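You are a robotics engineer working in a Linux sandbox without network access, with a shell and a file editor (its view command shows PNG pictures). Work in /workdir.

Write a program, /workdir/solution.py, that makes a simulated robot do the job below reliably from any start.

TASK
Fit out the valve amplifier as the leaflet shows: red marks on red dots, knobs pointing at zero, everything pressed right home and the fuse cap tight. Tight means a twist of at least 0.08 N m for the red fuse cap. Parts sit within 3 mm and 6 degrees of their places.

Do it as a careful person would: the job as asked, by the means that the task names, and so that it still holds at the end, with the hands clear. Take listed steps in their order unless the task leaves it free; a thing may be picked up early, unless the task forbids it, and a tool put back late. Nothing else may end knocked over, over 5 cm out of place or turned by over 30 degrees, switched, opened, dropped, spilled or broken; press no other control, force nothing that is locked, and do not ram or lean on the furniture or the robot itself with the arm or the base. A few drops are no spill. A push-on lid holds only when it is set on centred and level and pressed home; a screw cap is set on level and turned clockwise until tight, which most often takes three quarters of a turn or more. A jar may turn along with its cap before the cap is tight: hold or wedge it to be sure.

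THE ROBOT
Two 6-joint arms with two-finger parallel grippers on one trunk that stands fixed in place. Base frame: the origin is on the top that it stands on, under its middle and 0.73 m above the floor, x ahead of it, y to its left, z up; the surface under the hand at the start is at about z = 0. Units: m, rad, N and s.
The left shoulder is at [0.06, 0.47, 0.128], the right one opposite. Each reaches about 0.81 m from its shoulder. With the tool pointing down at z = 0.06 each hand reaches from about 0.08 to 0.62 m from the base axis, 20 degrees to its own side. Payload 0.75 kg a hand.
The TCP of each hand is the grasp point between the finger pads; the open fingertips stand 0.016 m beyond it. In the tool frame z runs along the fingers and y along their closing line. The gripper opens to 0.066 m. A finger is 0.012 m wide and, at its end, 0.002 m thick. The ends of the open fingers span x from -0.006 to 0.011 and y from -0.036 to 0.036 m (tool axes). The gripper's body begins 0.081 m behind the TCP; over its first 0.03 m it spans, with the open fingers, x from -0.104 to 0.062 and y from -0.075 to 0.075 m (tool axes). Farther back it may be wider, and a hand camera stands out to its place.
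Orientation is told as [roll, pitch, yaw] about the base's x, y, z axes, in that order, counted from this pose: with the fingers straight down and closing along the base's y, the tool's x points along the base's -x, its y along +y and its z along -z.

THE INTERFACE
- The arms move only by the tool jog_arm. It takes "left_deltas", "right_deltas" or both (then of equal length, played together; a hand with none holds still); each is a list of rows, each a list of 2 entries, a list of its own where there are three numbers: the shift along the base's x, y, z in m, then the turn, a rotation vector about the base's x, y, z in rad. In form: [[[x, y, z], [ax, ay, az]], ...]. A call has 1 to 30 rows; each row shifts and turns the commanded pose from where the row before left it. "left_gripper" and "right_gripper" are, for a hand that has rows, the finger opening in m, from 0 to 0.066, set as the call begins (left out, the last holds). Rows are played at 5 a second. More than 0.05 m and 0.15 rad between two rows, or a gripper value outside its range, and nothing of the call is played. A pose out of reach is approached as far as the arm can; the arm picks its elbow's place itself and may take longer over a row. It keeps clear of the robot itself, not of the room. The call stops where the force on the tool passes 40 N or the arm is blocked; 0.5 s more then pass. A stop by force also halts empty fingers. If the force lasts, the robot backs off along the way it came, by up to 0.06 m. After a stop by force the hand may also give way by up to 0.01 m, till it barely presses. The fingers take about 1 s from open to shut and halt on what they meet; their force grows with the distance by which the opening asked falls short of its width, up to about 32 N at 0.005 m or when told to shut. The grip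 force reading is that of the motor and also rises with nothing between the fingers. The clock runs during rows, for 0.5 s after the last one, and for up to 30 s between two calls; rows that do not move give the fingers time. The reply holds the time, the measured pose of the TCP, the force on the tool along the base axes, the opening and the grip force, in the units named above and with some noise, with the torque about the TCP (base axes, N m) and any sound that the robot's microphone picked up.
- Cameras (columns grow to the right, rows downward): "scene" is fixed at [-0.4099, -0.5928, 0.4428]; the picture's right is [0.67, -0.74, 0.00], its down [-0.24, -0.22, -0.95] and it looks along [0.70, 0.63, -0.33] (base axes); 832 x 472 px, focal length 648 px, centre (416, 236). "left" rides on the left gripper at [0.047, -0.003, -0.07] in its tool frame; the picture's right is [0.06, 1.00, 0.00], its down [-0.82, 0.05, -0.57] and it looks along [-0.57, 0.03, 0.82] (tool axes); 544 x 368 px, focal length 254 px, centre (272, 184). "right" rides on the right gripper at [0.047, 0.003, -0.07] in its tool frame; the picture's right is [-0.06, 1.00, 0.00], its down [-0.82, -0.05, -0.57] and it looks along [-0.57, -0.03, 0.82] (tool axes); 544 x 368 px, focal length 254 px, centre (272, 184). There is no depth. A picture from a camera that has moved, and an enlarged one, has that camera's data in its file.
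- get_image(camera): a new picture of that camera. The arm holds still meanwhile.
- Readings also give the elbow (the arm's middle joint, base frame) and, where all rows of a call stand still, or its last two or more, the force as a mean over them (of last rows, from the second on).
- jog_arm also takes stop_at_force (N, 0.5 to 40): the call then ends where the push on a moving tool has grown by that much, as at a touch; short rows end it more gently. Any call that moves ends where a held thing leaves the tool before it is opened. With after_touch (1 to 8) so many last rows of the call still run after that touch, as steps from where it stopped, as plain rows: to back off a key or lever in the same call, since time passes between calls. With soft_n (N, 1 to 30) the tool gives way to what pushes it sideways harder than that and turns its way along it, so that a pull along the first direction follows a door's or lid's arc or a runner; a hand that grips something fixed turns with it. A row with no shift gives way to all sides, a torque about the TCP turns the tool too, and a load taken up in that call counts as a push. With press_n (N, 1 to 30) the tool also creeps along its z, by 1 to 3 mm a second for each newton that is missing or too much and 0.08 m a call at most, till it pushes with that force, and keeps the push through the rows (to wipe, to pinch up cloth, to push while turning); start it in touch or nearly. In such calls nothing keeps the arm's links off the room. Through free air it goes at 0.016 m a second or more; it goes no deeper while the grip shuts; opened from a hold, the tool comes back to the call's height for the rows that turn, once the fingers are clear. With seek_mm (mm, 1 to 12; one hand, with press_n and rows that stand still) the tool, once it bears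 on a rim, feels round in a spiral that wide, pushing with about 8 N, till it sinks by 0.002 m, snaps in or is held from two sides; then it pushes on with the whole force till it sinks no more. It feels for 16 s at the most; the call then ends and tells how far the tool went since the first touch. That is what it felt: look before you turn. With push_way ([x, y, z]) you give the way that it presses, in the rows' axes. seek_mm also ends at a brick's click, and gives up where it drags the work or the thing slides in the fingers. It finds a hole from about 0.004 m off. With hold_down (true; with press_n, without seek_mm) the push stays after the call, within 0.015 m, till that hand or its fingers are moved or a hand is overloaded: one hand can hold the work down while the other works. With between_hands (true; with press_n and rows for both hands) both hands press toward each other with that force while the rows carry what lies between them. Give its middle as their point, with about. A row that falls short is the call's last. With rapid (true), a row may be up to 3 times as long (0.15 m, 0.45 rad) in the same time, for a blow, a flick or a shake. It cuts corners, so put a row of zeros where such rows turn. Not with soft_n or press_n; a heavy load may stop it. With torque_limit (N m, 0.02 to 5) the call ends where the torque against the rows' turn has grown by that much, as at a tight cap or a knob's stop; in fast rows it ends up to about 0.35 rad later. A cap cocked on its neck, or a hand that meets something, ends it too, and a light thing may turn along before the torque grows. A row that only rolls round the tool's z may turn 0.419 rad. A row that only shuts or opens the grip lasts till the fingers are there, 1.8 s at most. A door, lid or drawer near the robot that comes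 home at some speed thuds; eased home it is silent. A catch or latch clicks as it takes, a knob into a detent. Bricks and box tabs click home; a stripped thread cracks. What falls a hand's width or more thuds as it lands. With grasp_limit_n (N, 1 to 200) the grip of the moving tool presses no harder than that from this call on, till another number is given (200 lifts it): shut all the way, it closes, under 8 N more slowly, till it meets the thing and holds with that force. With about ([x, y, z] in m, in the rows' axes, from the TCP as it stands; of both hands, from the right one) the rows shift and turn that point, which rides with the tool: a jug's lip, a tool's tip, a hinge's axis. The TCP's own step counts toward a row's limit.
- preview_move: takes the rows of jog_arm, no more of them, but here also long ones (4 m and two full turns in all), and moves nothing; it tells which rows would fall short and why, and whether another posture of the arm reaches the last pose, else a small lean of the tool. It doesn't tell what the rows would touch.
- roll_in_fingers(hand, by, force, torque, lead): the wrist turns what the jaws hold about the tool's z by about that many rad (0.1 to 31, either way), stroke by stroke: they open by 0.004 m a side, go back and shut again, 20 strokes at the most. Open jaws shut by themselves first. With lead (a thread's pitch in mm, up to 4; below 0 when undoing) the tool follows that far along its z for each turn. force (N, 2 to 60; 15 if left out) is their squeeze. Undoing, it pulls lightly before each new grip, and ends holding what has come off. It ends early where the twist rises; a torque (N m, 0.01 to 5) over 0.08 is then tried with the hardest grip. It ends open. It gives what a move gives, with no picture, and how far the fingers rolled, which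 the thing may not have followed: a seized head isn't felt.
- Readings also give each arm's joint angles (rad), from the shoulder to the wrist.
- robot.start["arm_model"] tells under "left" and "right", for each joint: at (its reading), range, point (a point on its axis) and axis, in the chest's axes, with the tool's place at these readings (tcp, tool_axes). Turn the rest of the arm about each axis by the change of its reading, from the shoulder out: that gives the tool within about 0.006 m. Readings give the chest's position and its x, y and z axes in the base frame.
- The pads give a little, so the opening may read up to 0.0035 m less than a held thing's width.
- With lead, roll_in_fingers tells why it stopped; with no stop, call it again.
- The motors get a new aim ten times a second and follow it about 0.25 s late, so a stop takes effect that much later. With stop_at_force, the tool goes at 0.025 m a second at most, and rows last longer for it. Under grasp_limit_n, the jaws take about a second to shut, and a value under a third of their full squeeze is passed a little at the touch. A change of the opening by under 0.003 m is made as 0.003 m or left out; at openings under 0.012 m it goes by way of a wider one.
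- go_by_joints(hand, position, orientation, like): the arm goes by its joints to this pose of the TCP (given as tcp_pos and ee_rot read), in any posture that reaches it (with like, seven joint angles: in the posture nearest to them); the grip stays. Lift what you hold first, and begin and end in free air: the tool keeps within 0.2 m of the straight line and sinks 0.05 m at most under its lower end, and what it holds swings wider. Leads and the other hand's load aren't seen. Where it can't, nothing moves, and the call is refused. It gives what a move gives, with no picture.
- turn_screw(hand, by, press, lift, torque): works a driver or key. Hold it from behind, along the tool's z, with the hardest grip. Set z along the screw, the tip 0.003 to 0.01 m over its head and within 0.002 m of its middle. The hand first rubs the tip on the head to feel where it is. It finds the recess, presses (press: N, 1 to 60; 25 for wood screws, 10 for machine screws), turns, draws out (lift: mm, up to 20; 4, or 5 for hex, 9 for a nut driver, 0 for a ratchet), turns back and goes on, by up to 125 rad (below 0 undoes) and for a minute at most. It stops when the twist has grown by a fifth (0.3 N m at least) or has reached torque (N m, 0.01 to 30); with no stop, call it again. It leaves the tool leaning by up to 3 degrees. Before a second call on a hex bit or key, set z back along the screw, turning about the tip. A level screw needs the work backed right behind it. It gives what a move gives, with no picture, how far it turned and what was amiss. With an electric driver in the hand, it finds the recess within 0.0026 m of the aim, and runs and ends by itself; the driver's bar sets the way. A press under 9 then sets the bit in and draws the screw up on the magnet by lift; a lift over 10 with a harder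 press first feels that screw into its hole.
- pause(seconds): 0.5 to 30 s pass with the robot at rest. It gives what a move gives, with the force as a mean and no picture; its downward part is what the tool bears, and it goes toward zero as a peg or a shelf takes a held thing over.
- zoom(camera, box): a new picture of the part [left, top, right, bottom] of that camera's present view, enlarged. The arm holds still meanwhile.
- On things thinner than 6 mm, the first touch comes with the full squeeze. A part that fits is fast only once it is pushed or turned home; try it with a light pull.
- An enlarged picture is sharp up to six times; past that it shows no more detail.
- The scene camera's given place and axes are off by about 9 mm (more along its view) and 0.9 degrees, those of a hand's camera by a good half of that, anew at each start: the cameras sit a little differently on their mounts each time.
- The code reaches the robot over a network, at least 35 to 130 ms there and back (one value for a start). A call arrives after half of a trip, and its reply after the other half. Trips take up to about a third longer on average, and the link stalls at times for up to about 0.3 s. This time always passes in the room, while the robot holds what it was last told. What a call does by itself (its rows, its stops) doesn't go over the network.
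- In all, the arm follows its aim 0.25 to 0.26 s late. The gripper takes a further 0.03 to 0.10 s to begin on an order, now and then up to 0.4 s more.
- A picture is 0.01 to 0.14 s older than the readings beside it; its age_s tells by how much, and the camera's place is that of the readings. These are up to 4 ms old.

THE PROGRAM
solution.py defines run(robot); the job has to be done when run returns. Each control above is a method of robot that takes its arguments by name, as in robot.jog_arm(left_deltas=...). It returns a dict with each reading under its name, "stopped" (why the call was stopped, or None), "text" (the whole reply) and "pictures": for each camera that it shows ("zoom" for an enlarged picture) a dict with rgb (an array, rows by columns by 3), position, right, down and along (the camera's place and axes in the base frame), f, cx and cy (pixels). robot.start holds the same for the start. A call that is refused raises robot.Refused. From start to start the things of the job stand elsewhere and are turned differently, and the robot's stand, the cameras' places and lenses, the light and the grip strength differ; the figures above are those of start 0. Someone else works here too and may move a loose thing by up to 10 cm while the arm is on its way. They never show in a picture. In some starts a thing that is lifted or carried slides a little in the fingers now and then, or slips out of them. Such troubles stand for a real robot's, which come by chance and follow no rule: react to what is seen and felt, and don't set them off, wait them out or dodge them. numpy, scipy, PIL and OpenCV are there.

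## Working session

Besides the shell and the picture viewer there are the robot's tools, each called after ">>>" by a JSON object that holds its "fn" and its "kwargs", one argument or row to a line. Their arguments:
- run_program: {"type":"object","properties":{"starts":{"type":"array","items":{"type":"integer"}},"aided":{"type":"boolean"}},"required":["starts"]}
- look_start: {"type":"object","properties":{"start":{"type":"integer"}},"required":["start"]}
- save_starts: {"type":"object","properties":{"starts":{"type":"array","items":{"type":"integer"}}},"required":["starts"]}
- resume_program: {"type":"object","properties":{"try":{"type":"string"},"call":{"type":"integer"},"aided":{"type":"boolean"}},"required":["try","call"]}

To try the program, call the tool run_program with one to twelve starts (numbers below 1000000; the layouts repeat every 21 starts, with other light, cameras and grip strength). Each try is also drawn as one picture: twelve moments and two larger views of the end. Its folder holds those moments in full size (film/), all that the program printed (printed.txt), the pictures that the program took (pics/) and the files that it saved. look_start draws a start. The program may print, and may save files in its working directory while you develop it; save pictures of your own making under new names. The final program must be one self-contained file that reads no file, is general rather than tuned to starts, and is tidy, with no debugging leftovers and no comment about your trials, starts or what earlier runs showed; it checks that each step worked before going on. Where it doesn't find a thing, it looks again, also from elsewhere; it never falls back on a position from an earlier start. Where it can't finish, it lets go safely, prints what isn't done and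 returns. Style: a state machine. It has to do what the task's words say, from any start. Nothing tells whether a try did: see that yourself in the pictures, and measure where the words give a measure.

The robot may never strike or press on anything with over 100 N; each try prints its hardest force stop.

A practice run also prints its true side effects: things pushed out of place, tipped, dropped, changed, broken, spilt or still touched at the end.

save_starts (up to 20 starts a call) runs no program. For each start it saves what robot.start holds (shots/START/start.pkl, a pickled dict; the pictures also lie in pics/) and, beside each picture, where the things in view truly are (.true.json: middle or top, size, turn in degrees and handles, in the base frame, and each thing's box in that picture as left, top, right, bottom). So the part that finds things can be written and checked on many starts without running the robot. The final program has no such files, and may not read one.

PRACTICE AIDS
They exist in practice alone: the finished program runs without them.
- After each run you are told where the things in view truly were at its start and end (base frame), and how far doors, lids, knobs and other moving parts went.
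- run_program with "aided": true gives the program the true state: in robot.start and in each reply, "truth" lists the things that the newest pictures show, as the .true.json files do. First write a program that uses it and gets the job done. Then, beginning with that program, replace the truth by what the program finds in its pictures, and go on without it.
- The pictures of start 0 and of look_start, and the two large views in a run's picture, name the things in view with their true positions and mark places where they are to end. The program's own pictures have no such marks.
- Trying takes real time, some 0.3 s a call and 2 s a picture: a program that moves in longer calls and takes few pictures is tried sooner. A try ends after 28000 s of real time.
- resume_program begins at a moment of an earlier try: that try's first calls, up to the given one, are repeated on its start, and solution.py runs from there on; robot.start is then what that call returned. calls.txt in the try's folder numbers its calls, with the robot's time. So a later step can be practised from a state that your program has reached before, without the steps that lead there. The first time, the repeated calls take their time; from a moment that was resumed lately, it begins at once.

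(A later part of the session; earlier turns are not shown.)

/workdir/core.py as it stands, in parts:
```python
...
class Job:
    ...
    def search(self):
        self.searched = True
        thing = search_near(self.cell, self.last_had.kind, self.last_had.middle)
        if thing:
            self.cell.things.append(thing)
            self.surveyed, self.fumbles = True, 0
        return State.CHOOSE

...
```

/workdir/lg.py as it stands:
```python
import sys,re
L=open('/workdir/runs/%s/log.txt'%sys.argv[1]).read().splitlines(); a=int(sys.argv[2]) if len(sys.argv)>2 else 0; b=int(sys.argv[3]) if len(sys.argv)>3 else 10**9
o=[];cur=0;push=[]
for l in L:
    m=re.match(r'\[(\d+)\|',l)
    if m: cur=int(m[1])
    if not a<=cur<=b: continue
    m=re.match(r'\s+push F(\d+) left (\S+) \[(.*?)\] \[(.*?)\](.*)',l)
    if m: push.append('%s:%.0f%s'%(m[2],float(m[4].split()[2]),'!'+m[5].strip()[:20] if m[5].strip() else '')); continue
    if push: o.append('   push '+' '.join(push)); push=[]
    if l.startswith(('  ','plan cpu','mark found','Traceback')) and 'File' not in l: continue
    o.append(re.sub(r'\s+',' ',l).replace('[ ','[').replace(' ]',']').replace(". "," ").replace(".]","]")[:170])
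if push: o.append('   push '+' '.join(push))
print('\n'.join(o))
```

```bash
cd /workdir && cat exp/cy4.py; cat exp/ed.py; sed -n 1,171p src/40_space.py
```

```text
from off import *
import core,os; core.trace=lambda *a,**k:None
recs=pickle.load(open('cy.pkl','rb'))
for d in recs: d['vs']=[unpack(v) for v in d['views']]
def test(names,hw,r,z0,z1):
    E=[];S=[]
    for d in recs:
        if d['kind'] not in names: continue
        k=KIND[d['kind']]; P=d['pose']; floor=place(d['chassis'])[2]+SOCKET_TOP-MM; i=len(k.shape.body)
        pcs=k.shape.body+[Piece(brick((-hw,hw),(-r,-r+0.8),(z0,z1)),'red',3.0)]+k.shape.marks[1:]
        f=fit_outlines(d['vs'],pcs,P,P,[1.5*MM,1.5*MM,1.5*MM,0.01,0.01,0.15],(3*MM,1.5*MM,MM),floor)
        E.append(np.degrees(wrapped(heading(inverse(d['chassis'])@f.pose)-d['tyaw']))); S.append(f.support[i])
    print(names[0],hw,r,z0,z1,'mean %.2f std %.2f max %.1f support %.2f'%(np.mean(E),np.std(E),np.abs(E).max(),np.mean(S)),flush=True)
for hw in (1.7,2.2,2.5,2.8):
    for r in (15.7,16.1,16.5): test(['capacitor'],hw,r,1,13)
for hw in (1.7,2.0,2.3):
    for r in (15.5,15.9,16.3): test(['small valve','large valve'],hw,r,1.7,13.3)
def sub(f,a,b,cnt=1):
    f='/workdir/'+(f if '/' in f else 'src/'+f); s=open(f).read(); assert a in s,(f,a); open(f,'w').write(s.replace(a,b,cnt))
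def between(f,a,b,new):
    f='/workdir/'+(f if '/' in f else 'src/'+f); s=open(f).read(); i=s.index(a); j=s.index(b,i) if b else len(s); open(f,'w').write(s[:i]+new+s[j:])
# ------------------------------------------------------------------------------------------------
# Free space. The robot is a set of balls, everything else a set of boxes and cylinders.
# ------------------------------------------------------------------------------------------------

# Balls as x, y, z and radius in the tool's frame; a finger's y counts from its pad.
FINGER_BALLS = MM * np.array([
    [-1.5, 1, 14, 2.5], [6.5, 1, 14, 2.5], [-2, 2.5, 6, 4], [7, 2.5, 6, 4], [-5, 5.5, -5, 6], [9, 5.5, -5, 6],
    [-9, 9.5, -18, 9], [12, 9.5, -18, 9], [-13, 13, -33, 12], [15, 13, -33, 12],
    [-16, 17, -50, 14], [18, 17, -50, 14], [0, 20, -64, 16]])
HAND_BALLS = MM * np.array(
    [[x, y, -99, 22] for x in (-7, 9) for y in (-58, -30, 0, 30, 58)]
    + [[-93, y, -98, 15] for y in (-14, 14)]
    + [[51, 0, -73, 12], [35, 0, -80, 12], [-45, 0, -115, 24], [-82, -14, -123, 30], [-82, 14, -123, 30],
       [0, 0, -135, 36], [0, 0, -170, 42], [0, 0, -205, 50]])
FOREARM_BALLS = MM * np.array([[0, 0, z, 38] for z in (0, 50, 100, 150, 200, 250)])
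UPPER_ARM_BALLS = MM * np.array([[0, 0, 300, 40]])


@dataclass
class Solid:
    """A box about the middle of its pose or, if round, a cylinder along its z."""
    pose: np.ndarray
    half: tuple
    round: bool = False

    def distance(self, points):
        local = np.abs((points - place(self.pose)) @ self.pose[:3, :3])
        if self.round:
            excess = np.stack([np.hypot(local[..., 0], local[..., 1]) - self.half[0],
                               local[..., 2] - self.half[2]], -1)
        else:
            excess = local - self.half
        return length(np.maximum(excess, 0)) + np.minimum(excess.max(-1), 0)

    def at(self, pose):
        return Solid(pose @ self.pose, self.half, self.round)

    @property
    def corners(self):
        x, y, z = self.half
        return moved(self.pose, lathe([(-z, x), (z, x)], sides=12) if self.round else brick((-x, x), (-y, y), (-z, z)))

    def balls(self):
        """Small balls that stand for the solid when it is carried."""
        points = np.stack(grid(*(np.linspace(-half, half, int(half / 0.02) + 2) for half in self.half)), -1)
        if self.round:
            points[:, :2] *= self.half[0] / np.maximum(length(points[:, :2]), self.half[0])[:, None]
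        return np.column_stack([moved(self.pose, points), np.full(len(points), 3 * MM)])


def box(low, high):
    low, high = np.array(low, float), np.array(high, float)
    return Solid(shift((low + high) / 2), tuple((high - low) / 2))


def cylinder(radius, bottom, top, x=0.0, y=0.0):
    return Solid(shift([x, y, (bottom + top) / 2]), (radius, radius, (top - bottom) / 2), True)


def rod(start, end, radius):
    way = np.subtract(end, start)
    pose = shift(start) @ turn("z", np.arctan2(way[1], way[0])) @ turn("y", np.arctan2(length(way[:2]), way[2]))
    return cylinder(radius, 0, length(way)).at(pose)


TABLE = box([-2, -2, -1], [2, 2, 0])
ROBOT_BODY = [cylinder(0.055, 0, 0.09), rod([0, 0, 0.05], [-0.22, 0, 0.75], 0.035),
              *(cylinder(radius, 0, top, *shoulder_of(side)[:2]) for side in SIDES.values()
                for radius, top in ((0.113, 0.095), (0.06, 0.2)))]
WORK_LIMITS = [box([0.70, -2, 0], [2, 2, 2]), box([-2, 0.62, 0], [2, 2, 2])]


def gripper_balls(gap):
    finger = FINGER_BALLS + [0, gap / 2, 0, 0]
    return np.vstack([finger, finger * [1, -1, 1, 1], HAND_BALLS])


def placed_balls(poses, balls):
    return moved(poses, balls[:, :3]), balls[:, 3]


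def clearance(centres, radii, solids):
    """The least distance between balls (... x n x 3) and solids."""
    least = np.full(centres.shape[:-2], np.inf)
    flat = centres.reshape(-1, *centres.shape[-2:])
    if not len(flat):
        return least
    low, high = flat.min(0), flat.max(0)
    middles, reach = (low + high) / 2, length(high - low) / 2 + radii + 0.05
    for solid in solids:
        near = solid.distance(middles) < reach
        if near.any():
            least = np.minimum(least, (solid.distance(centres[..., near, :]) - radii[near]).min(-1))
    return np.minimum(least, 0.05)


def arm_clearance(arm, joints, solids, gap, load=None):
    """The least distance of an arm, and of the balls of its load, from the solids."""
    frames = link_poses(arm.side, joints)
    balls = gripper_balls(gap) if load is None else np.vstack([gripper_balls(gap), load])
    groups = [placed_balls(frames[6], balls), placed_balls(frames[2], FOREARM_BALLS), placed_balls(frames[1], UPPER_ARM_BALLS)]
    centres, radii = zip(*groups)
    return clearance(np.concatenate(centres, -2), np.concatenate(radii), solids)


def arm_solids(arm, joints):
    """An arm as an obstacle for the other one."""
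    frames = link_poses(arm.side, joints)
    hand = [box([-0.03, -0.08, -0.125], [0.035, 0.08, -0.07]), box([-0.11, -0.04, -0.155], [0, 0.04, -0.095]),
            box([0.02, -0.015, -0.09], [0.065, 0.015, -0.06]), cylinder(0.05, -0.24, -0.11),
            box([-0.025, -arm.gap / 2 - 0.032, -0.07], [0.027, arm.gap / 2 + 0.032, -0.02]),
            box([-0.014, -arm.gap / 2 - 0.016, -0.02], [0.017, arm.gap / 2 + 0.016, 0.016])]
    return ([solid.at(frames[6]) for solid in hand]
            + [rod(place(frames[1]), place(frames[2]), 0.07), rod(place(frames[2]), place(frames[3]), 0.045)])


def sampled(path, step=0.03):
    legs = [np.linspace(a, b, int(np.abs(b - a).max() / step) + 2) for a, b in zip(path, path[1:])]
    return np.vstack(legs)


def travel(first, last):
    """A measure of the time between two postures."""
    return length((last - first) * [1.5, 1.5, 1.2, 0.7, 0.8, 0.6])


def drawn_in(joints, share):
    """The posture with the wrist drawn up and toward the shoulder, the hand leaning as before."""
    change = share * (np.array([-0.45, 1.5]) - joints[1:3])
    return joints + [0, change[0], change[1], 0, -change.sum() * np.cos(joints[3]), 0]


def explore(arm, start, goal, free, random):
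    """A free joint path found by growing a tree from each end, or None."""
    trees = [[start]], [[goal]]
    for attempt in range(400):
        own, other = trees[attempt % 2], trees[1 - attempt % 2]
        scatter = random.normal(size=6) * [0.3, 0.2, 0.25, 0.6, 0.4, 0.8] * random.uniform(0.1, 1.2) ** 2
        aim = arm.within_range(drawn_in(own[random.integers(len(own))][-1], random.uniform(0, 0.8) ** 2) + scatter)
        branch, meeting = (min(tree, key=lambda twig: travel(twig[-1], aim)) for tree in (own, other))
        if free([branch[-1], aim]):
            own.append([*branch, aim])
            if free([aim, meeting[-1]]):
                path = (own[-1] + meeting[::-1])[::-1 if attempt % 2 else 1]
                for index in range(len(path) - 2, 0, -1):
                    if free([path[index - 1], path[index + 1]]):
                        del path[index]
    return None


def routes(arm, goal, solids, gap, load, random):
    """Yields free joint paths from where the arm is to the goal, each with the pace that suits it."""
    start = arm.joints
    ends = arm_clearance(arm, np.array([start, goal]), solids, gap, load) - 1.5 * MM

    def free(path):
        joints = sampled(path)
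        needed = np.minimum(ends[0] + 2 * margin * travel(start, joints), ends[1] + 2 * margin * travel(goal, joints))
        return all(np.all(arm_clearance(arm, joints[::step], solids, gap, load) >= np.minimum(needed[::step], margin))
                   for step in (6, 1))

    options = [[]] + [[drawn_in((start + goal) / 2, share)] for share in (0.3, 0.6, 1.0)]
    options += [[drawn_in(start, a), drawn_in(goal, b)] for a in (0.2, 0.5, 1.0) for b in (0.2, 0.5, 1.0)]
    paths = sorted((np.array([start, *arm.within_range(np.reshape(option, (-1, 6))), goal]) for option in options),
                   key=lambda path: travel(path[:-1], path[1:]).sum())
    for margin, pace in ((0.02, 1.0), (0.009, 0.4)):
        yield from ((path[1:], pace) for path in itertools.islice(filter(free, paths), 2))
        path = explore(arm, start, goal, free, random)
        if path is not None:
            yield path[1:], 0.6 * pace
```

```bash
cd /workdir && python3 lg.py 037_start93 165 330 | cut -c1-200 | head -70
```

```text
[165|305] inspect [23, 24] small valve 0.63 d [0.2 0.1 -0.2 0 0.8 0.2] marks [13, 30] ERR [-0.1 0.1 0.1 0.1 0.4 0.2] TRUE [0 -0 1] yaw -1 tilt 0
[165|305] DONE small valve legs 1 snapped True presses 0 tries 0 TRUE [0 -0 1] yaw -1 tilt 0
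[165|305] == CHOOSE small valve cpu 76
[165|305] == LOCATE small valve cpu 76
[170|311] locate [25] valve block 0.66 d [0.5 1.9 -2.1 1.1 0.6 0.1] 
[173|314] rival score=0.343
[173|314] locate [26] small valve 0.67 d [-0.1 -0.5 -0.7 -0.5 -0.7 0] 
[173|314] mark [27] small valve 0.70 d [-0.2 0.4 0 0.3 0.1 124.7] mark 0.73 26
[173|314] == TAKE small valve cpu 78
[173|314] grip left cost 11.64 h61 w28 tilt 45 eye [51 -76 82]
[176|348] last look [28] small valve 0.59 d [-0.7 -0.2 0.4 -0.6 -0.3 0] 
[181|357] closed 26.9 gap 38 F 33.2 miss [0.3 -0.4 0.3 -0.1 0 0.1]
[182|359] !! stopped in row 6 (left hand): the held thing left the tool; the commanded pose is now the measured one 
[182|359] SETBACK TAKE Setback the left arm was held up: stopped in row 6 (left hand): the held thing left the tool; the commanded pose is now the measured one | take:297
[182|359] == RECOVER small valve cpu 107
[182|359] == FIND_CHASSIS small valve cpu 107
[186|364] chassis left 38 [372.2 35.2 -0.7 0.2 0.1 -86.9] ([0.37, 0.034, 0.048], -87.0)
[186|364] == CHOOSE small valve cpu 107
[186|364] == SEARCH small valve cpu 107
[189|367] search [29] small valve 0.70 d [0 -0.4 0 -0.3 -0 0] 
[189|367] == CHOOSE small valve cpu 112
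[189|367] == LOCATE small valve cpu 113
[192|374] locate [30] valve block 0.65 d [-0.9 -0.3 -0.1 -0.2 0.2 0] 
[195|378] rival score=0.377
[195|378] locate [31] small valve 0.61 d [1.1 1.3 -0.8 1.4 0.6 0] 
[195|378] mark [32] small valve 0.62 d [-0.1 0.6 -0.1 0.2 -0.7 157.6] mark 0.56 30
[195|378] == TAKE small valve cpu 114
[195|378] SETBACK TAKE Setback no hand can take the small valve from where it is | take:2973 choose_grip:2161
[195|378] == RECOVER small valve cpu 115
[195|378] == FIND_CHASSIS small valve cpu 115
[199|383] chassis left 39 [373.5 35.7 -0.6 0.2 0 -86.9] ([0.37, 0.034, 0.048], -87.0)
[199|383] == CHOOSE small valve cpu 115
[199|383] == LOCATE small valve cpu 116
[202|386] locate [33] valve block 0.67 d [1 -0.6 0.5 -0.2 0 -0.1] 
[205|390] rival score=0.385
[205|390] locate [34] small valve 0.62 d [0.3 0.8 0.2 -0.1 0.4 -157.5] 
[205|390] mark [35] small valve 0.62 d [0.4 -0.5 -0.1 -0.5 -0.4 -0.2] mark 0.56 30
[205|390] == TAKE small valve cpu 117
[205|390] SETBACK TAKE Setback no hand can take the small valve from where it is | take:2973 choose_grip:2161
[205|390] == RECOVER small valve cpu 118
[205|390] == FIND_CHASSIS small valve cpu 118
[209|397] chassis left 39 [373.1 35.6 -0.6 0.1 0.2 -87] ([0.37, 0.034, 0.048], -87.0)
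[209|397] == CHOOSE small valve cpu 118
[209|397] == LOCATE small valve cpu 119
[212|401] locate [36] valve block 0.65 d [-0.3 -0.2 -0.3 0.1 -0.4 0] 
[215|404] rival score=0.369
[215|404] locate [37] small valve 0.65 d [0.1 0.2 0.2 -0.1 0.3 -157.3] 
[215|404] mark [38] small valve 0.65 d [0.2 -0.4 -0 -0.4 -0.2 0.5] mark 0.55 28
[215|404] == TAKE small valve cpu 120
[215|404] SETBACK TAKE Setback no hand can take the small valve from where it is | take:2973 choose_grip:2161
[215|404] == RECOVER small valve cpu 121
[215|404] == FIND_CHASSIS small valve cpu 121
[219|410] chassis left 38 [372.6 37.2 -2.6 0.4 0.2 -86.9] ([0.37, 0.034, 0.048], -87.0)
[219|410] == CHOOSE small valve cpu 121
[219|410] SETBACK CHOOSE Missing the small valve has to be looked for | choose:2942
[219|410] == RECOVER small valve cpu 122
[219|410] == FIND_CHASSIS small valve cpu 122
[223|412] chassis left 38 [374.5 35.9 -0.9 0.4 -0.1 -86.9] ([0.37, 0.034, 0.048], -87.0)
[223|412] == CHOOSE small valve cpu 122
[223|412] == SURVEY small valve cpu 122
[261|456] survey 39 50 leaflet 6; guard 3; valve block 4; fuse block 4; capacitor 3; fuse cap 3; large knob 4; small knob 4; small valve 428; large valve 3; fuse 4 clutte
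[261|456] == CHOOSE small valve cpu 135
[261|456] == LOCATE small valve cpu 135
[266|474] locate [51] valve block 0.66 d [0.8 -0.5 0.6 -0.7 -0.2 -0.2] 
[273|479] rival score=0.226
[273|479] locate [52] small valve 0.27 d [-70.9 -0.3 54.3 -0.1 93.2 -1.7] 
[273|479] SETBACK LOCATE Missing the small valve has to be looked for | locate:2959 locate:2270
[273|479] == RECOVER small valve cpu 138
[273|479] == FIND_CHASSIS small valve cpu 138
[279|490] chassis left 37 [372.7 36.1 -1.1 0.1 0.1 -86.8] ([0.37, 0.034, 0.048], -87.0)
```

```bash
cd /workdir && ./sh.sh 037_start93 2 1 26 28 29 31 && cat sh.sh && cat exp/off.py | head -40 && sed -n 1,122p src/10_geometry.py | grep -n "^def " 
```

```text
#!/bin/bash
# sh.sh run cols scale n1 n2 ... -> v/a.png
r=$1; c=$2; s=$3; shift 3; f=""; for n in "$@"; do f="$f $(printf 'runs/%s/t/%03d.jpg' $r $n)"; done; python3 mont.py v/a.png $c $s $f
import sys; sys.path[:0]=['/workdir','/workdir/exp']
from core import *
import pickle, time, json, glob
from PIL import Image
np.set_printoptions(precision=2,suppress=True,linewidth=200)
class FakeRobot:
    def __init__(s,start): s.start=start
def arms_for(start):
    link=Link(FakeRobot(start)); return link,{n:Arm(link,n) for n in SIDES}
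def save(name,im): Image.fromarray(np.clip(im,0,255).astype(np.uint8)).save('/workdir/v/'+name)
def sheet(name,ims,cols,scale=1.0):
    ims=[cv2.resize(np.clip(i,0,255).astype(np.uint8),None,fx=scale,fy=scale,interpolation=cv2.INTER_AREA if scale<1 else cv2.INTER_CUBIC) for i in ims]
    h=max(i.shape[0] for i in ims); w=max(i.shape[1] for i in ims); rows=-(-len(ims)//cols)
    o=np.zeros((rows*h,cols*w,3),np.uint8)
    for k,i in enumerate(ims): o[k//cols*h:k//cols*h+i.shape[0],k%cols*w:k%cols*w+i.shape[1]]=i
    save(name,o)
def dots(im,px,col=(255,0,255),r=1):
    for p in np.reshape(px,(-1,2)):
        if np.abs(p).max()<5000: cv2.circle(im,(int(p[0]*16),int(p[1]*16)),int(r*16),col,-1 if r<=1.5 else 1,cv2.LINE_AA,4)
def text(im,t,y=14,col=(255,255,0)): cv2.putText(im,str(t),(3,y),cv2.FONT_HERSHEY_SIMPLEX,0.5,col,1,cv2.LINE_AA)
def u8(v): return np.ascontiguousarray(np.clip(v.rgb,0,255).astype(np.uint8))
class _A:
    def __init__(s,n): s.name=n; s.side=SIDES[n]
def unpack(d):
    v=View.__new__(View); v.__dict__.update(d); v.rgb=d['rgb'].astype(np.float32); v.arm=_A(d['name']); v.smoothed={}; v.inner=cv2.erode(v.free,np.ones((7,7),np.uint8),borderValue=0); return v
def load(path): return [unpack(d) for d in pickle.load(open(path,'rb'))]
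def rect(v,T,xr,yr,ppm=6,gamma=0.7,gridstep=5):
    """plane z=0 of pose T, mm ranges; x right, y up"""
    xs=np.arange(xr[0]*ppm,xr[1]*ppm)/ppm; ys=np.arange(yr[1]*ppm,yr[0]*ppm,-1)/ppm
    im=sample(v.rgb,v.project(moved(T,plane(xs*MM,ys*MM,0.0))),cv2.INTER_CUBIC)
    im=np.ascontiguousarray(np.clip(255*(np.clip(im,0,255)/255)**gamma*1.1,0,255).astype(np.uint8)); o=im.copy()
    for x in range(-300,300,gridstep):
        if xr[0]<x<xr[1]:
            c=int((x-xr[0])*ppm); cv2.line(o,(c,0),(c,im.shape[0]),(0,255,255) if x%(2*gridstep)==0 else (0,120,160),1)
            if x%(2*gridstep)==0: cv2.putText(im,str(x),(c+1,10),0,0.35,(255,255,0),1,cv2.LINE_AA); cv2.putText(o,str(x),(c+1,10),0,0.35,(255,255,0),1,cv2.LINE_AA)
        if yr[0]<x<yr[1]:
            c=int((yr[1]-x)*ppm); cv2.line(o,(0,c),(im.shape[1],c),(0,255,255) if x%(2*gridstep)==0 else (0,120,160),1)
            if x%(2*gridstep)==0: cv2.putText(im,str(x),(1,c-1),0,0.35,(255,255,0),1,cv2.LINE_AA); cv2.putText(o,str(x),(1,c-1),0,0.35,(255,255,0),1,cv2.LINE_AA)
    return cv2.addWeighted(im,0.7,o,0.3,0)

5:def shift(vector):
13:def turn(axis, angle):
24:def motion(vector):
31:def rotation_vector(pose):
35:def numbers(pose):
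40:def inverse(pose):
44:def moved(pose, points):
49:def place(pose, point=(0, 0, 0)):
54:def on_table(x, y, yaw, z=0.0):
58:def heading(pose):
63:def flattened(pose):
67:def lean(pose):
72:def upright(pose):
76:def wrapped(angle):
80:def length(vectors):
84:def unit(vectors):
88:def along(vector):
93:def grid(*axes):
98:def circle(count):
102:def lathe(profile, x=0.0, y=0.0, sides=32):
107:def brick(xs, ys, zs):
111:def between(first, last, count):
120:def pointing(azimuth, tilt, roll):
```

View /workdir/v/a.png

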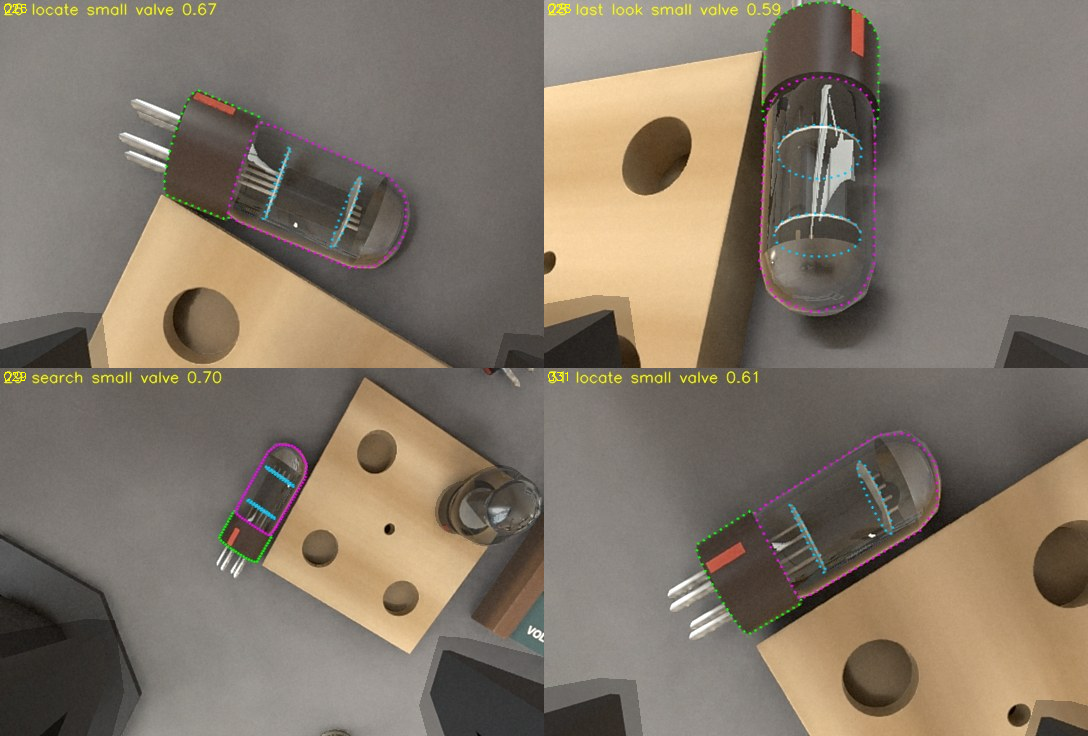

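```bash
cd /workdir && python3 lg.py 037_start99 395 560 | grep -v "push F" | cut -c1-190 | head -75; sed -n 1,40p src/00_head.py; sed -n 105,122p src/10_geometry.py; cat src/60_looking.py | head -40
```

```text
[396|646] swung [74] capacitor 0.44 d [-1.5 0.1 0 0.3 -0.2 3.9] (stayed 0.44)
[396|646] held [75] capacitor 0.46 d [-0.9 0.1 -0.1 0.5 -0.5 3.8] (slid 0.46 kept 0.46)
[397|646] block [76] valve block 0.00 d [0 0 -0 0 -0 0] 
[400|653] above rest [0.4 -0.1 21.7 -0.1 0.1 -0.1]
   push 23.6:2 21.1:1 18.6:2 15.9:1 13.7:1 11.2:2 8.3:2 7.1:4 7.1:4 6.9:10
[413|668] == CHOOSE capacitor cpu 141
[413|668] == LOCATE capacitor cpu 141
[416|670] locate [77] capacitor 0.73 d [-0.6 -0.5 1.5 0.2 -1.5 -60] 
[416|670] mark [78] capacitor 0.74 d [0.1 0.1 -0.1 0 -0.2 -5.9] mark 0.68 18
[416|670] == TAKE capacitor cpu 142
[416|670] grip left cost 6.66 h24 w34 tilt 75 eye [78 22 5]
[419|684] last look [79] capacitor 0.41 d [0.9 0.6 0.5 1 -0.2 -0] 
[423|690] closed 32.6 gap 58 F 30.9 miss [-0.1 -0.9 0.2 -0.3 0 -0.1]
[426|693] swung [80] capacitor 0.25 d [11.2 2.2 25.2 19.1 -64.5 -2.7] (stayed 0.10)
[426|693] held [81] capacitor 0.25 d [11.2 2.2 25.2 19.1 -64.5 -2.7] (slid 0.12 kept 0.10)
[426|693] == CARRY capacitor cpu 153
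[426|693] place costs=[11 inf 4]
[426|693] == HAND_OVER capacitor cpu 153
[430|698] swung [82] capacitor 0.28 d [17 5.3 22.3 18.4 -66.2 0.1] (stayed 0.09)
[430|698] held [83] capacitor 0.28 d [17 5.3 22.3 18.4 -66.2 0.1] (slid 0.07 kept 0.10)
[433|701] offered [84] capacitor 0.18 d [-5 -1.7 -2.6 0.3 0.2 0] 
[438|710] closed 0.0 gap 50 F 24.5 miss [0.6 -2 1.3 0.3 -0.2 -0.2]
[439|712] SETBACK HAND_OVER Setback the fingers did not close on the capacitor | hand_over:2990 hand_over:2382 close_on:2350
[439|712] == RECOVER capacitor cpu 154
[441|716] == FIND_CHASSIS capacitor cpu 154
[447|724] chassis right 30 [374.7 -68 -0.3 0.1 -0.2 0.9] ([0.368, -0.073, 0.048], 0.0)
[447|724] == CHOOSE capacitor cpu 154
[447|724] == CARRY capacitor cpu 155
[447|724] place costs=[11.1 inf 4]
[447|724] == HAND_OVER capacitor cpu 166
[453|746] swung [85] capacitor 0.21 d [16.9 5.5 22.3 17.4 -65.9 1.2] (stayed 0.08)
[453|746] held [86] capacitor 0.21 d [16.9 5.5 22.3 17.4 -65.9 1.2] (slid 0.07 kept 0.09)
[456|749] offered [87] capacitor 0.25 d [-4.9 -1.6 -3.5 0.5 0.7 0] 
[461|758] closed 0.0 gap 50 F 21.6 miss [2.9 -4.5 -0.5 0.3 0.1 0.7]
[462|760] SETBACK HAND_OVER Setback the fingers did not close on the capacitor | hand_over:2990 hand_over:2382 close_on:2350
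[462|760] == RECOVER capacitor cpu 167
[464|765] == FIND_CHASSIS capacitor cpu 167
[470|774] chassis right 29 [374 -68.6 -0.4 0 0 0.8] ([0.368, -0.073, 0.048], 0.0)
[470|774] == CHOOSE capacitor cpu 167
[470|774] == CARRY capacitor cpu 168
[470|774] place costs=[11.1 inf 4]
[470|774] == HAND_OVER capacitor cpu 178
[476|796] swung [88] capacitor 0.23 d [9.9 3.4 24.5 20.5 -66.7 -3.3] (stayed 0.07)
[476|796] held [89] capacitor 0.23 d [9.9 3.4 24.5 20.5 -66.7 -3.3] (slid 0.07 kept 0.07)
[479|799] offered [90] capacitor 0.04 d [-3.1 0 -1.9 0.3 0 -0] 
[485|810] closed 0.0 gap 50 F 23.9 miss [2.4 -4.9 -0.1 0.5 0.3 0.4]
[486|812] SETBACK HAND_OVER Setback the fingers did not close on the capacitor | hand_over:2990 hand_over:2382 close_on:2350
[486|812] == RECOVER capacitor cpu 179
[488|816] == FIND_CHASSIS capacitor cpu 179
[494|825] chassis right 27 [375.3 -69 -0.3 -0 -0 1] ([0.368, -0.073, 0.048], 0.0)
[494|825] == CHOOSE capacitor cpu 179
[494|825] == SET_DOWN capacitor cpu 180
[500|845] swung [91] capacitor 0.16 d [20 6 26.8 32.7 -115 -0.3] (stayed 0.08)
[500|845] held [92] capacitor 0.08 d [0.3 0.8 0.3 0.6 -0.2 2.5] (slid 0.12 kept 0.08)
[501|845] block [93] valve block 0.00 d [0 0 -0 0 -0 0] 
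[503|848] above rest [2.2 -0.8 38.8 -2.4 1.4 0.5]
   push 43.2:25
[506|862] !! stopped in row 3 (left hand): it sank and bears again, or is held from two sides; the commanded pose is now the measured one 
[506|862] SEEK moved [-7.6 0.9 -5.4] [1 -0.1 2.1]
[507|862] MOVED beech valve block [0.355, 0.27, 0.011] -90.0 0 -> [0.342, 0.259, 0.011] -91.0 0
[508|862] swung [94] capacitor 0.38 d [-19.3 -4.9 -17.2 -5.9 22.9 6.9] (stayed 0.14)
[508|862] held [95] capacitor 0.38 d [-19.3 -4.9 -17.2 -5.9 22.9 6.9] (slid 0.16 kept 0.15)
[509|865] SETBACK SET_DOWN Missing the valve block has to be looked for | set_down:2984 set_down:2468
[509|865] == RECOVER capacitor cpu 190
[509|865] == FIND_CHASSIS capacitor cpu 190
[515|874] chassis right 21 [375.3 -69.8 -0.4 -0.1 -0.1 0.8] ([0.368, -0.073, 0.048], 0.0)
[515|874] == CHOOSE capacitor cpu 193
[515|874] == SURVEY capacitor cpu 193
[559|938] survey 96 108 capacitor 2; leaflet 6; guard 9; valve block 4; fuse block 10; fuse cap 8; large knob 5; small knob 6; fuse 9 clutter 15
[559|938] == CHOOSE capacitor cpu 200
[559|938] == CARRY capacitor cpu 201
[559|938] place costs=[10.4 inf inf]
[559|938] == SET_DOWN capacitor cpu 212
"""Fits out the valve amplifier: valves, capacitor, fuse, fuse cap, knobs and guard.

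Units are m, rad, N and s unless a name or a comment says otherwise. A pose is a 4 x 4 matrix.
"""
import copy
import itertools
from contextlib import suppress
from dataclasses import dataclass, field, replace
from enum import Enum, auto
from functools import cache, cached_property, partial

import cv2
import numpy as np
from scipy.optimize import least_squares, linear_sum_assignment
from scipy.spatial import ConvexHull
from scipy.spatial.distance import cdist
from scipy.spatial.transform import Rotation

MM = 0.001
DEG = np.pi / 180
UP = np.array([0.0, 0.0, 1.0])


class Setback(Exception):
    """A step did not work; the message says how that showed."""


class NoWay(Setback):
    """An arm has not moved, since there is no free way to its goal."""


class Slid(Setback):
    """A part is still held, but in another way than was planned for."""


class Missing(Setback):
    """It is not known where a thing is."""

    def __init__(self, kind):
        super().__init__(f"the {kind.name} has to be looked for")


def brick(xs, ys, zs):
    return list(itertools.product(xs, ys, zs))


def between(first, last, count):
    """Poses from the first to the last along a straight line, both included."""
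    share = np.linspace(0, 1, count)[:, None]
    poses = shift(place(first) + share * (place(last) - place(first)))
    swing = rotation_vector(last @ inverse(first))
    poses[:, :3, :3] = Rotation.from_rotvec(share * swing).as_matrix() @ first[:3, :3]
    return poses


def pointing(azimuth, tilt, roll):
    """Tool orientation(s): the fingers lean from straight down toward the azimuth, then roll."""
    return turn("z", azimuth) @ turn("y", np.pi - np.asarray(tilt)) @ turn("z", roll)
# ------------------------------------------------------------------------------------------------
# Where to look from, and finding out how the arms and cameras truly sit
# ------------------------------------------------------------------------------------------------

# Things are looked at this far above the picture's middle, where the fingers are not in the way.
SIGHT_LINE = turn("x", 23 * DEG)


def vantages(arm, target, distances, tilts, azimuths=circle(12), rolls=circle(12)):
    """Postures in reach that look at the target, with the distance, tilt and azimuth of each."""
    distance, tilt, azimuth, roll = grid(distances, tilts, azimuths, rolls)
    cameras = (shift(target) @ pointing(azimuth, tilt, roll) @ shift(-distance[:, None] * UP)
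               @ inverse(SIGHT_LINE))
    joints = arm.solve(cameras @ inverse(arm.mount), margin=0.06)
    good = np.isfinite(joints[:, 0])
    return joints[good], distance[good], tilt[good], azimuth[good]


def in_sight(arm, joints, points):
    """For each posture, which points show in the picture beside the open fingers."""
    local = moved(inverse(tool_pose(arm.side, joints) @ arm.mount), points)
    across, down = np.moveaxis(local[..., :2] / np.maximum(local[..., 2:], 1e-3), -1, 0)
    inside = (np.abs(across) < 0.98) & (np.abs(down) < 0.67)
    return inside & ((down < -0.24) | (np.abs(across - 0.04) < 0.26 + 0.3 * np.maximum(down, 0)))


def calibrate(arms, sightings, chassis):
    """Fits the joints' offsets and the cameras' mounts to sightings of the chassis.

    A sighting is a view and the camera's pose in the chassis frame. The chassis lies flat on the
    table and stays put from one sighting to the next, but for a jump when someone moves it.
    Returns how far each sighting disagrees, in mm.
    """
    mounts = [arm.given_mount for arm in arms]
    owners = np.array([arms.index(view.arm) for view, _ in sightings])
    motors = np.array([view.motors for view, _ in sightings])
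    seen = inverse(np.array([camera for _, camera in sightings])) @ shift(UP * PLATE)
    level = shift(UP * PLATE)
    weights = np.array([1, 1, 1, 0.25, 0.25, 0.25]) / MM
    spread = np.tile([0.05, 0.02, 0.02, 0.06, 0.04, 0.06, 0.004, 0.004, 0.008, 0.012, 0.012, 0.012], len(arms))
```

```bash
cd /workdir && python3 - <<'E'
import glob,re,collections,numpy as np
D=collections.defaultdict(list)
for f in sorted(glob.glob('runs/03[37]_start*/log.txt')):
    for l in open(f):
        m=re.search(r'held \[\d+\] (\D+?) (\d\.\d\d) d \[(.*?)\]',l)
        if m: D[m[1]].append((float(m[2]),np.array(m[3].split(),float),f.split('/')[1],l.split(']')[0]))
for k,L in D.items():
    s=np.array([x[0] for x in L]); print(k,len(L),np.percentile(s,[0,5,25,50]).round(2),'low',(s<0.3).sum(),'big',sum(np.linalg.norm(x[1][:3])>6 or np.abs(x[1][3:5]).max()>6 for x in L))
    for x in L:
        if x[0]<0.3 or np.linalg.norm(x[1][:3])>6 or np.abs(x[1][3:5]).max()>6: print('    ',x[2],x[3],x[0],x[1])
E
```

```text
small valve 135 [0.33 0.4  0.48 0.54] low 0 big 3
     033_start95 [194|338 0.61 [-2.8  3.6  4.6  2.6  2.3 -5.6]
     037_start102 [197|374 0.34 [-10.8   1.2  -0.8   1.3   7.8   0.6]
     037_start102 [200|388 0.56 [ 9.9 -0.8 -2.2 -0.8 -7.5 -4.2]
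large valve 62 [0.36 0.38 0.46 0.5 ] low 0 big 0
capacitor 148 [0.08 0.44 0.52 0.6 ] low 5 big 8
     033_start91 [662|986 0.64 [-6.8 -0.6 -4.2 -0.6  7.1  2.8]
     033_start95 [736|1212 0.76 [ 6.   1.1 -0.4  0.8 -5.8  2.5]
     037_start96 [483|786 0.64 [-5.9 -1.3 16.8 -1.1  6.4  0.1]
     037_start99 [426|693 0.25 [ 11.2   2.2  25.2  19.1 -64.5  -2.7]
     037_start99 [430|698 0.28 [ 17.    5.3  22.3  18.4 -66.2   0.1]
     037_start99 [453|746 0.21 [ 16.9   5.5  22.3  17.4 -65.9   1.2]
     037_start99 [476|796 0.23 [  9.9   3.4  24.5  20.5 -66.7  -3.3]
     037_start99 [500|845 0.08 [ 0.3  0.8  0.3  0.6 -0.2  2.5]
     037_start99 [508|862 0.38 [-19.3  -4.9 -17.2  -5.9  22.9   6.9]
fuse 40 [0.57 0.58 0.64 0.68] low 0 big 0
fuse cap 42 [0.55 0.62 0.67 0.72] low 0 big 0
large knob 58 [0.52 0.54 0.62 0.65] low 0 big 0
small knob 46 [0.51 0.54 0.6  0.63] low 0 big 0
guard 73 [0.05 0.34 0.44 0.51] low 3 big 1
     033_start89 [757|1123 0.56 [ 0.5 -7.7  0.2 -0.3 -0.1  0. ]
     033_start90 [1029|1582 0.05 [ 0.3 -0.4 -1.1 -0.2 -0.2  0. ]
     033_start90 [1033|1587 0.05 [ 0.1  0.1 -1.   0.1 -0.  -0. ]
     037_start103 [921|1429 0.25 [-0.6  2.4 -1.1  0.5  0.2 -1. ]
```

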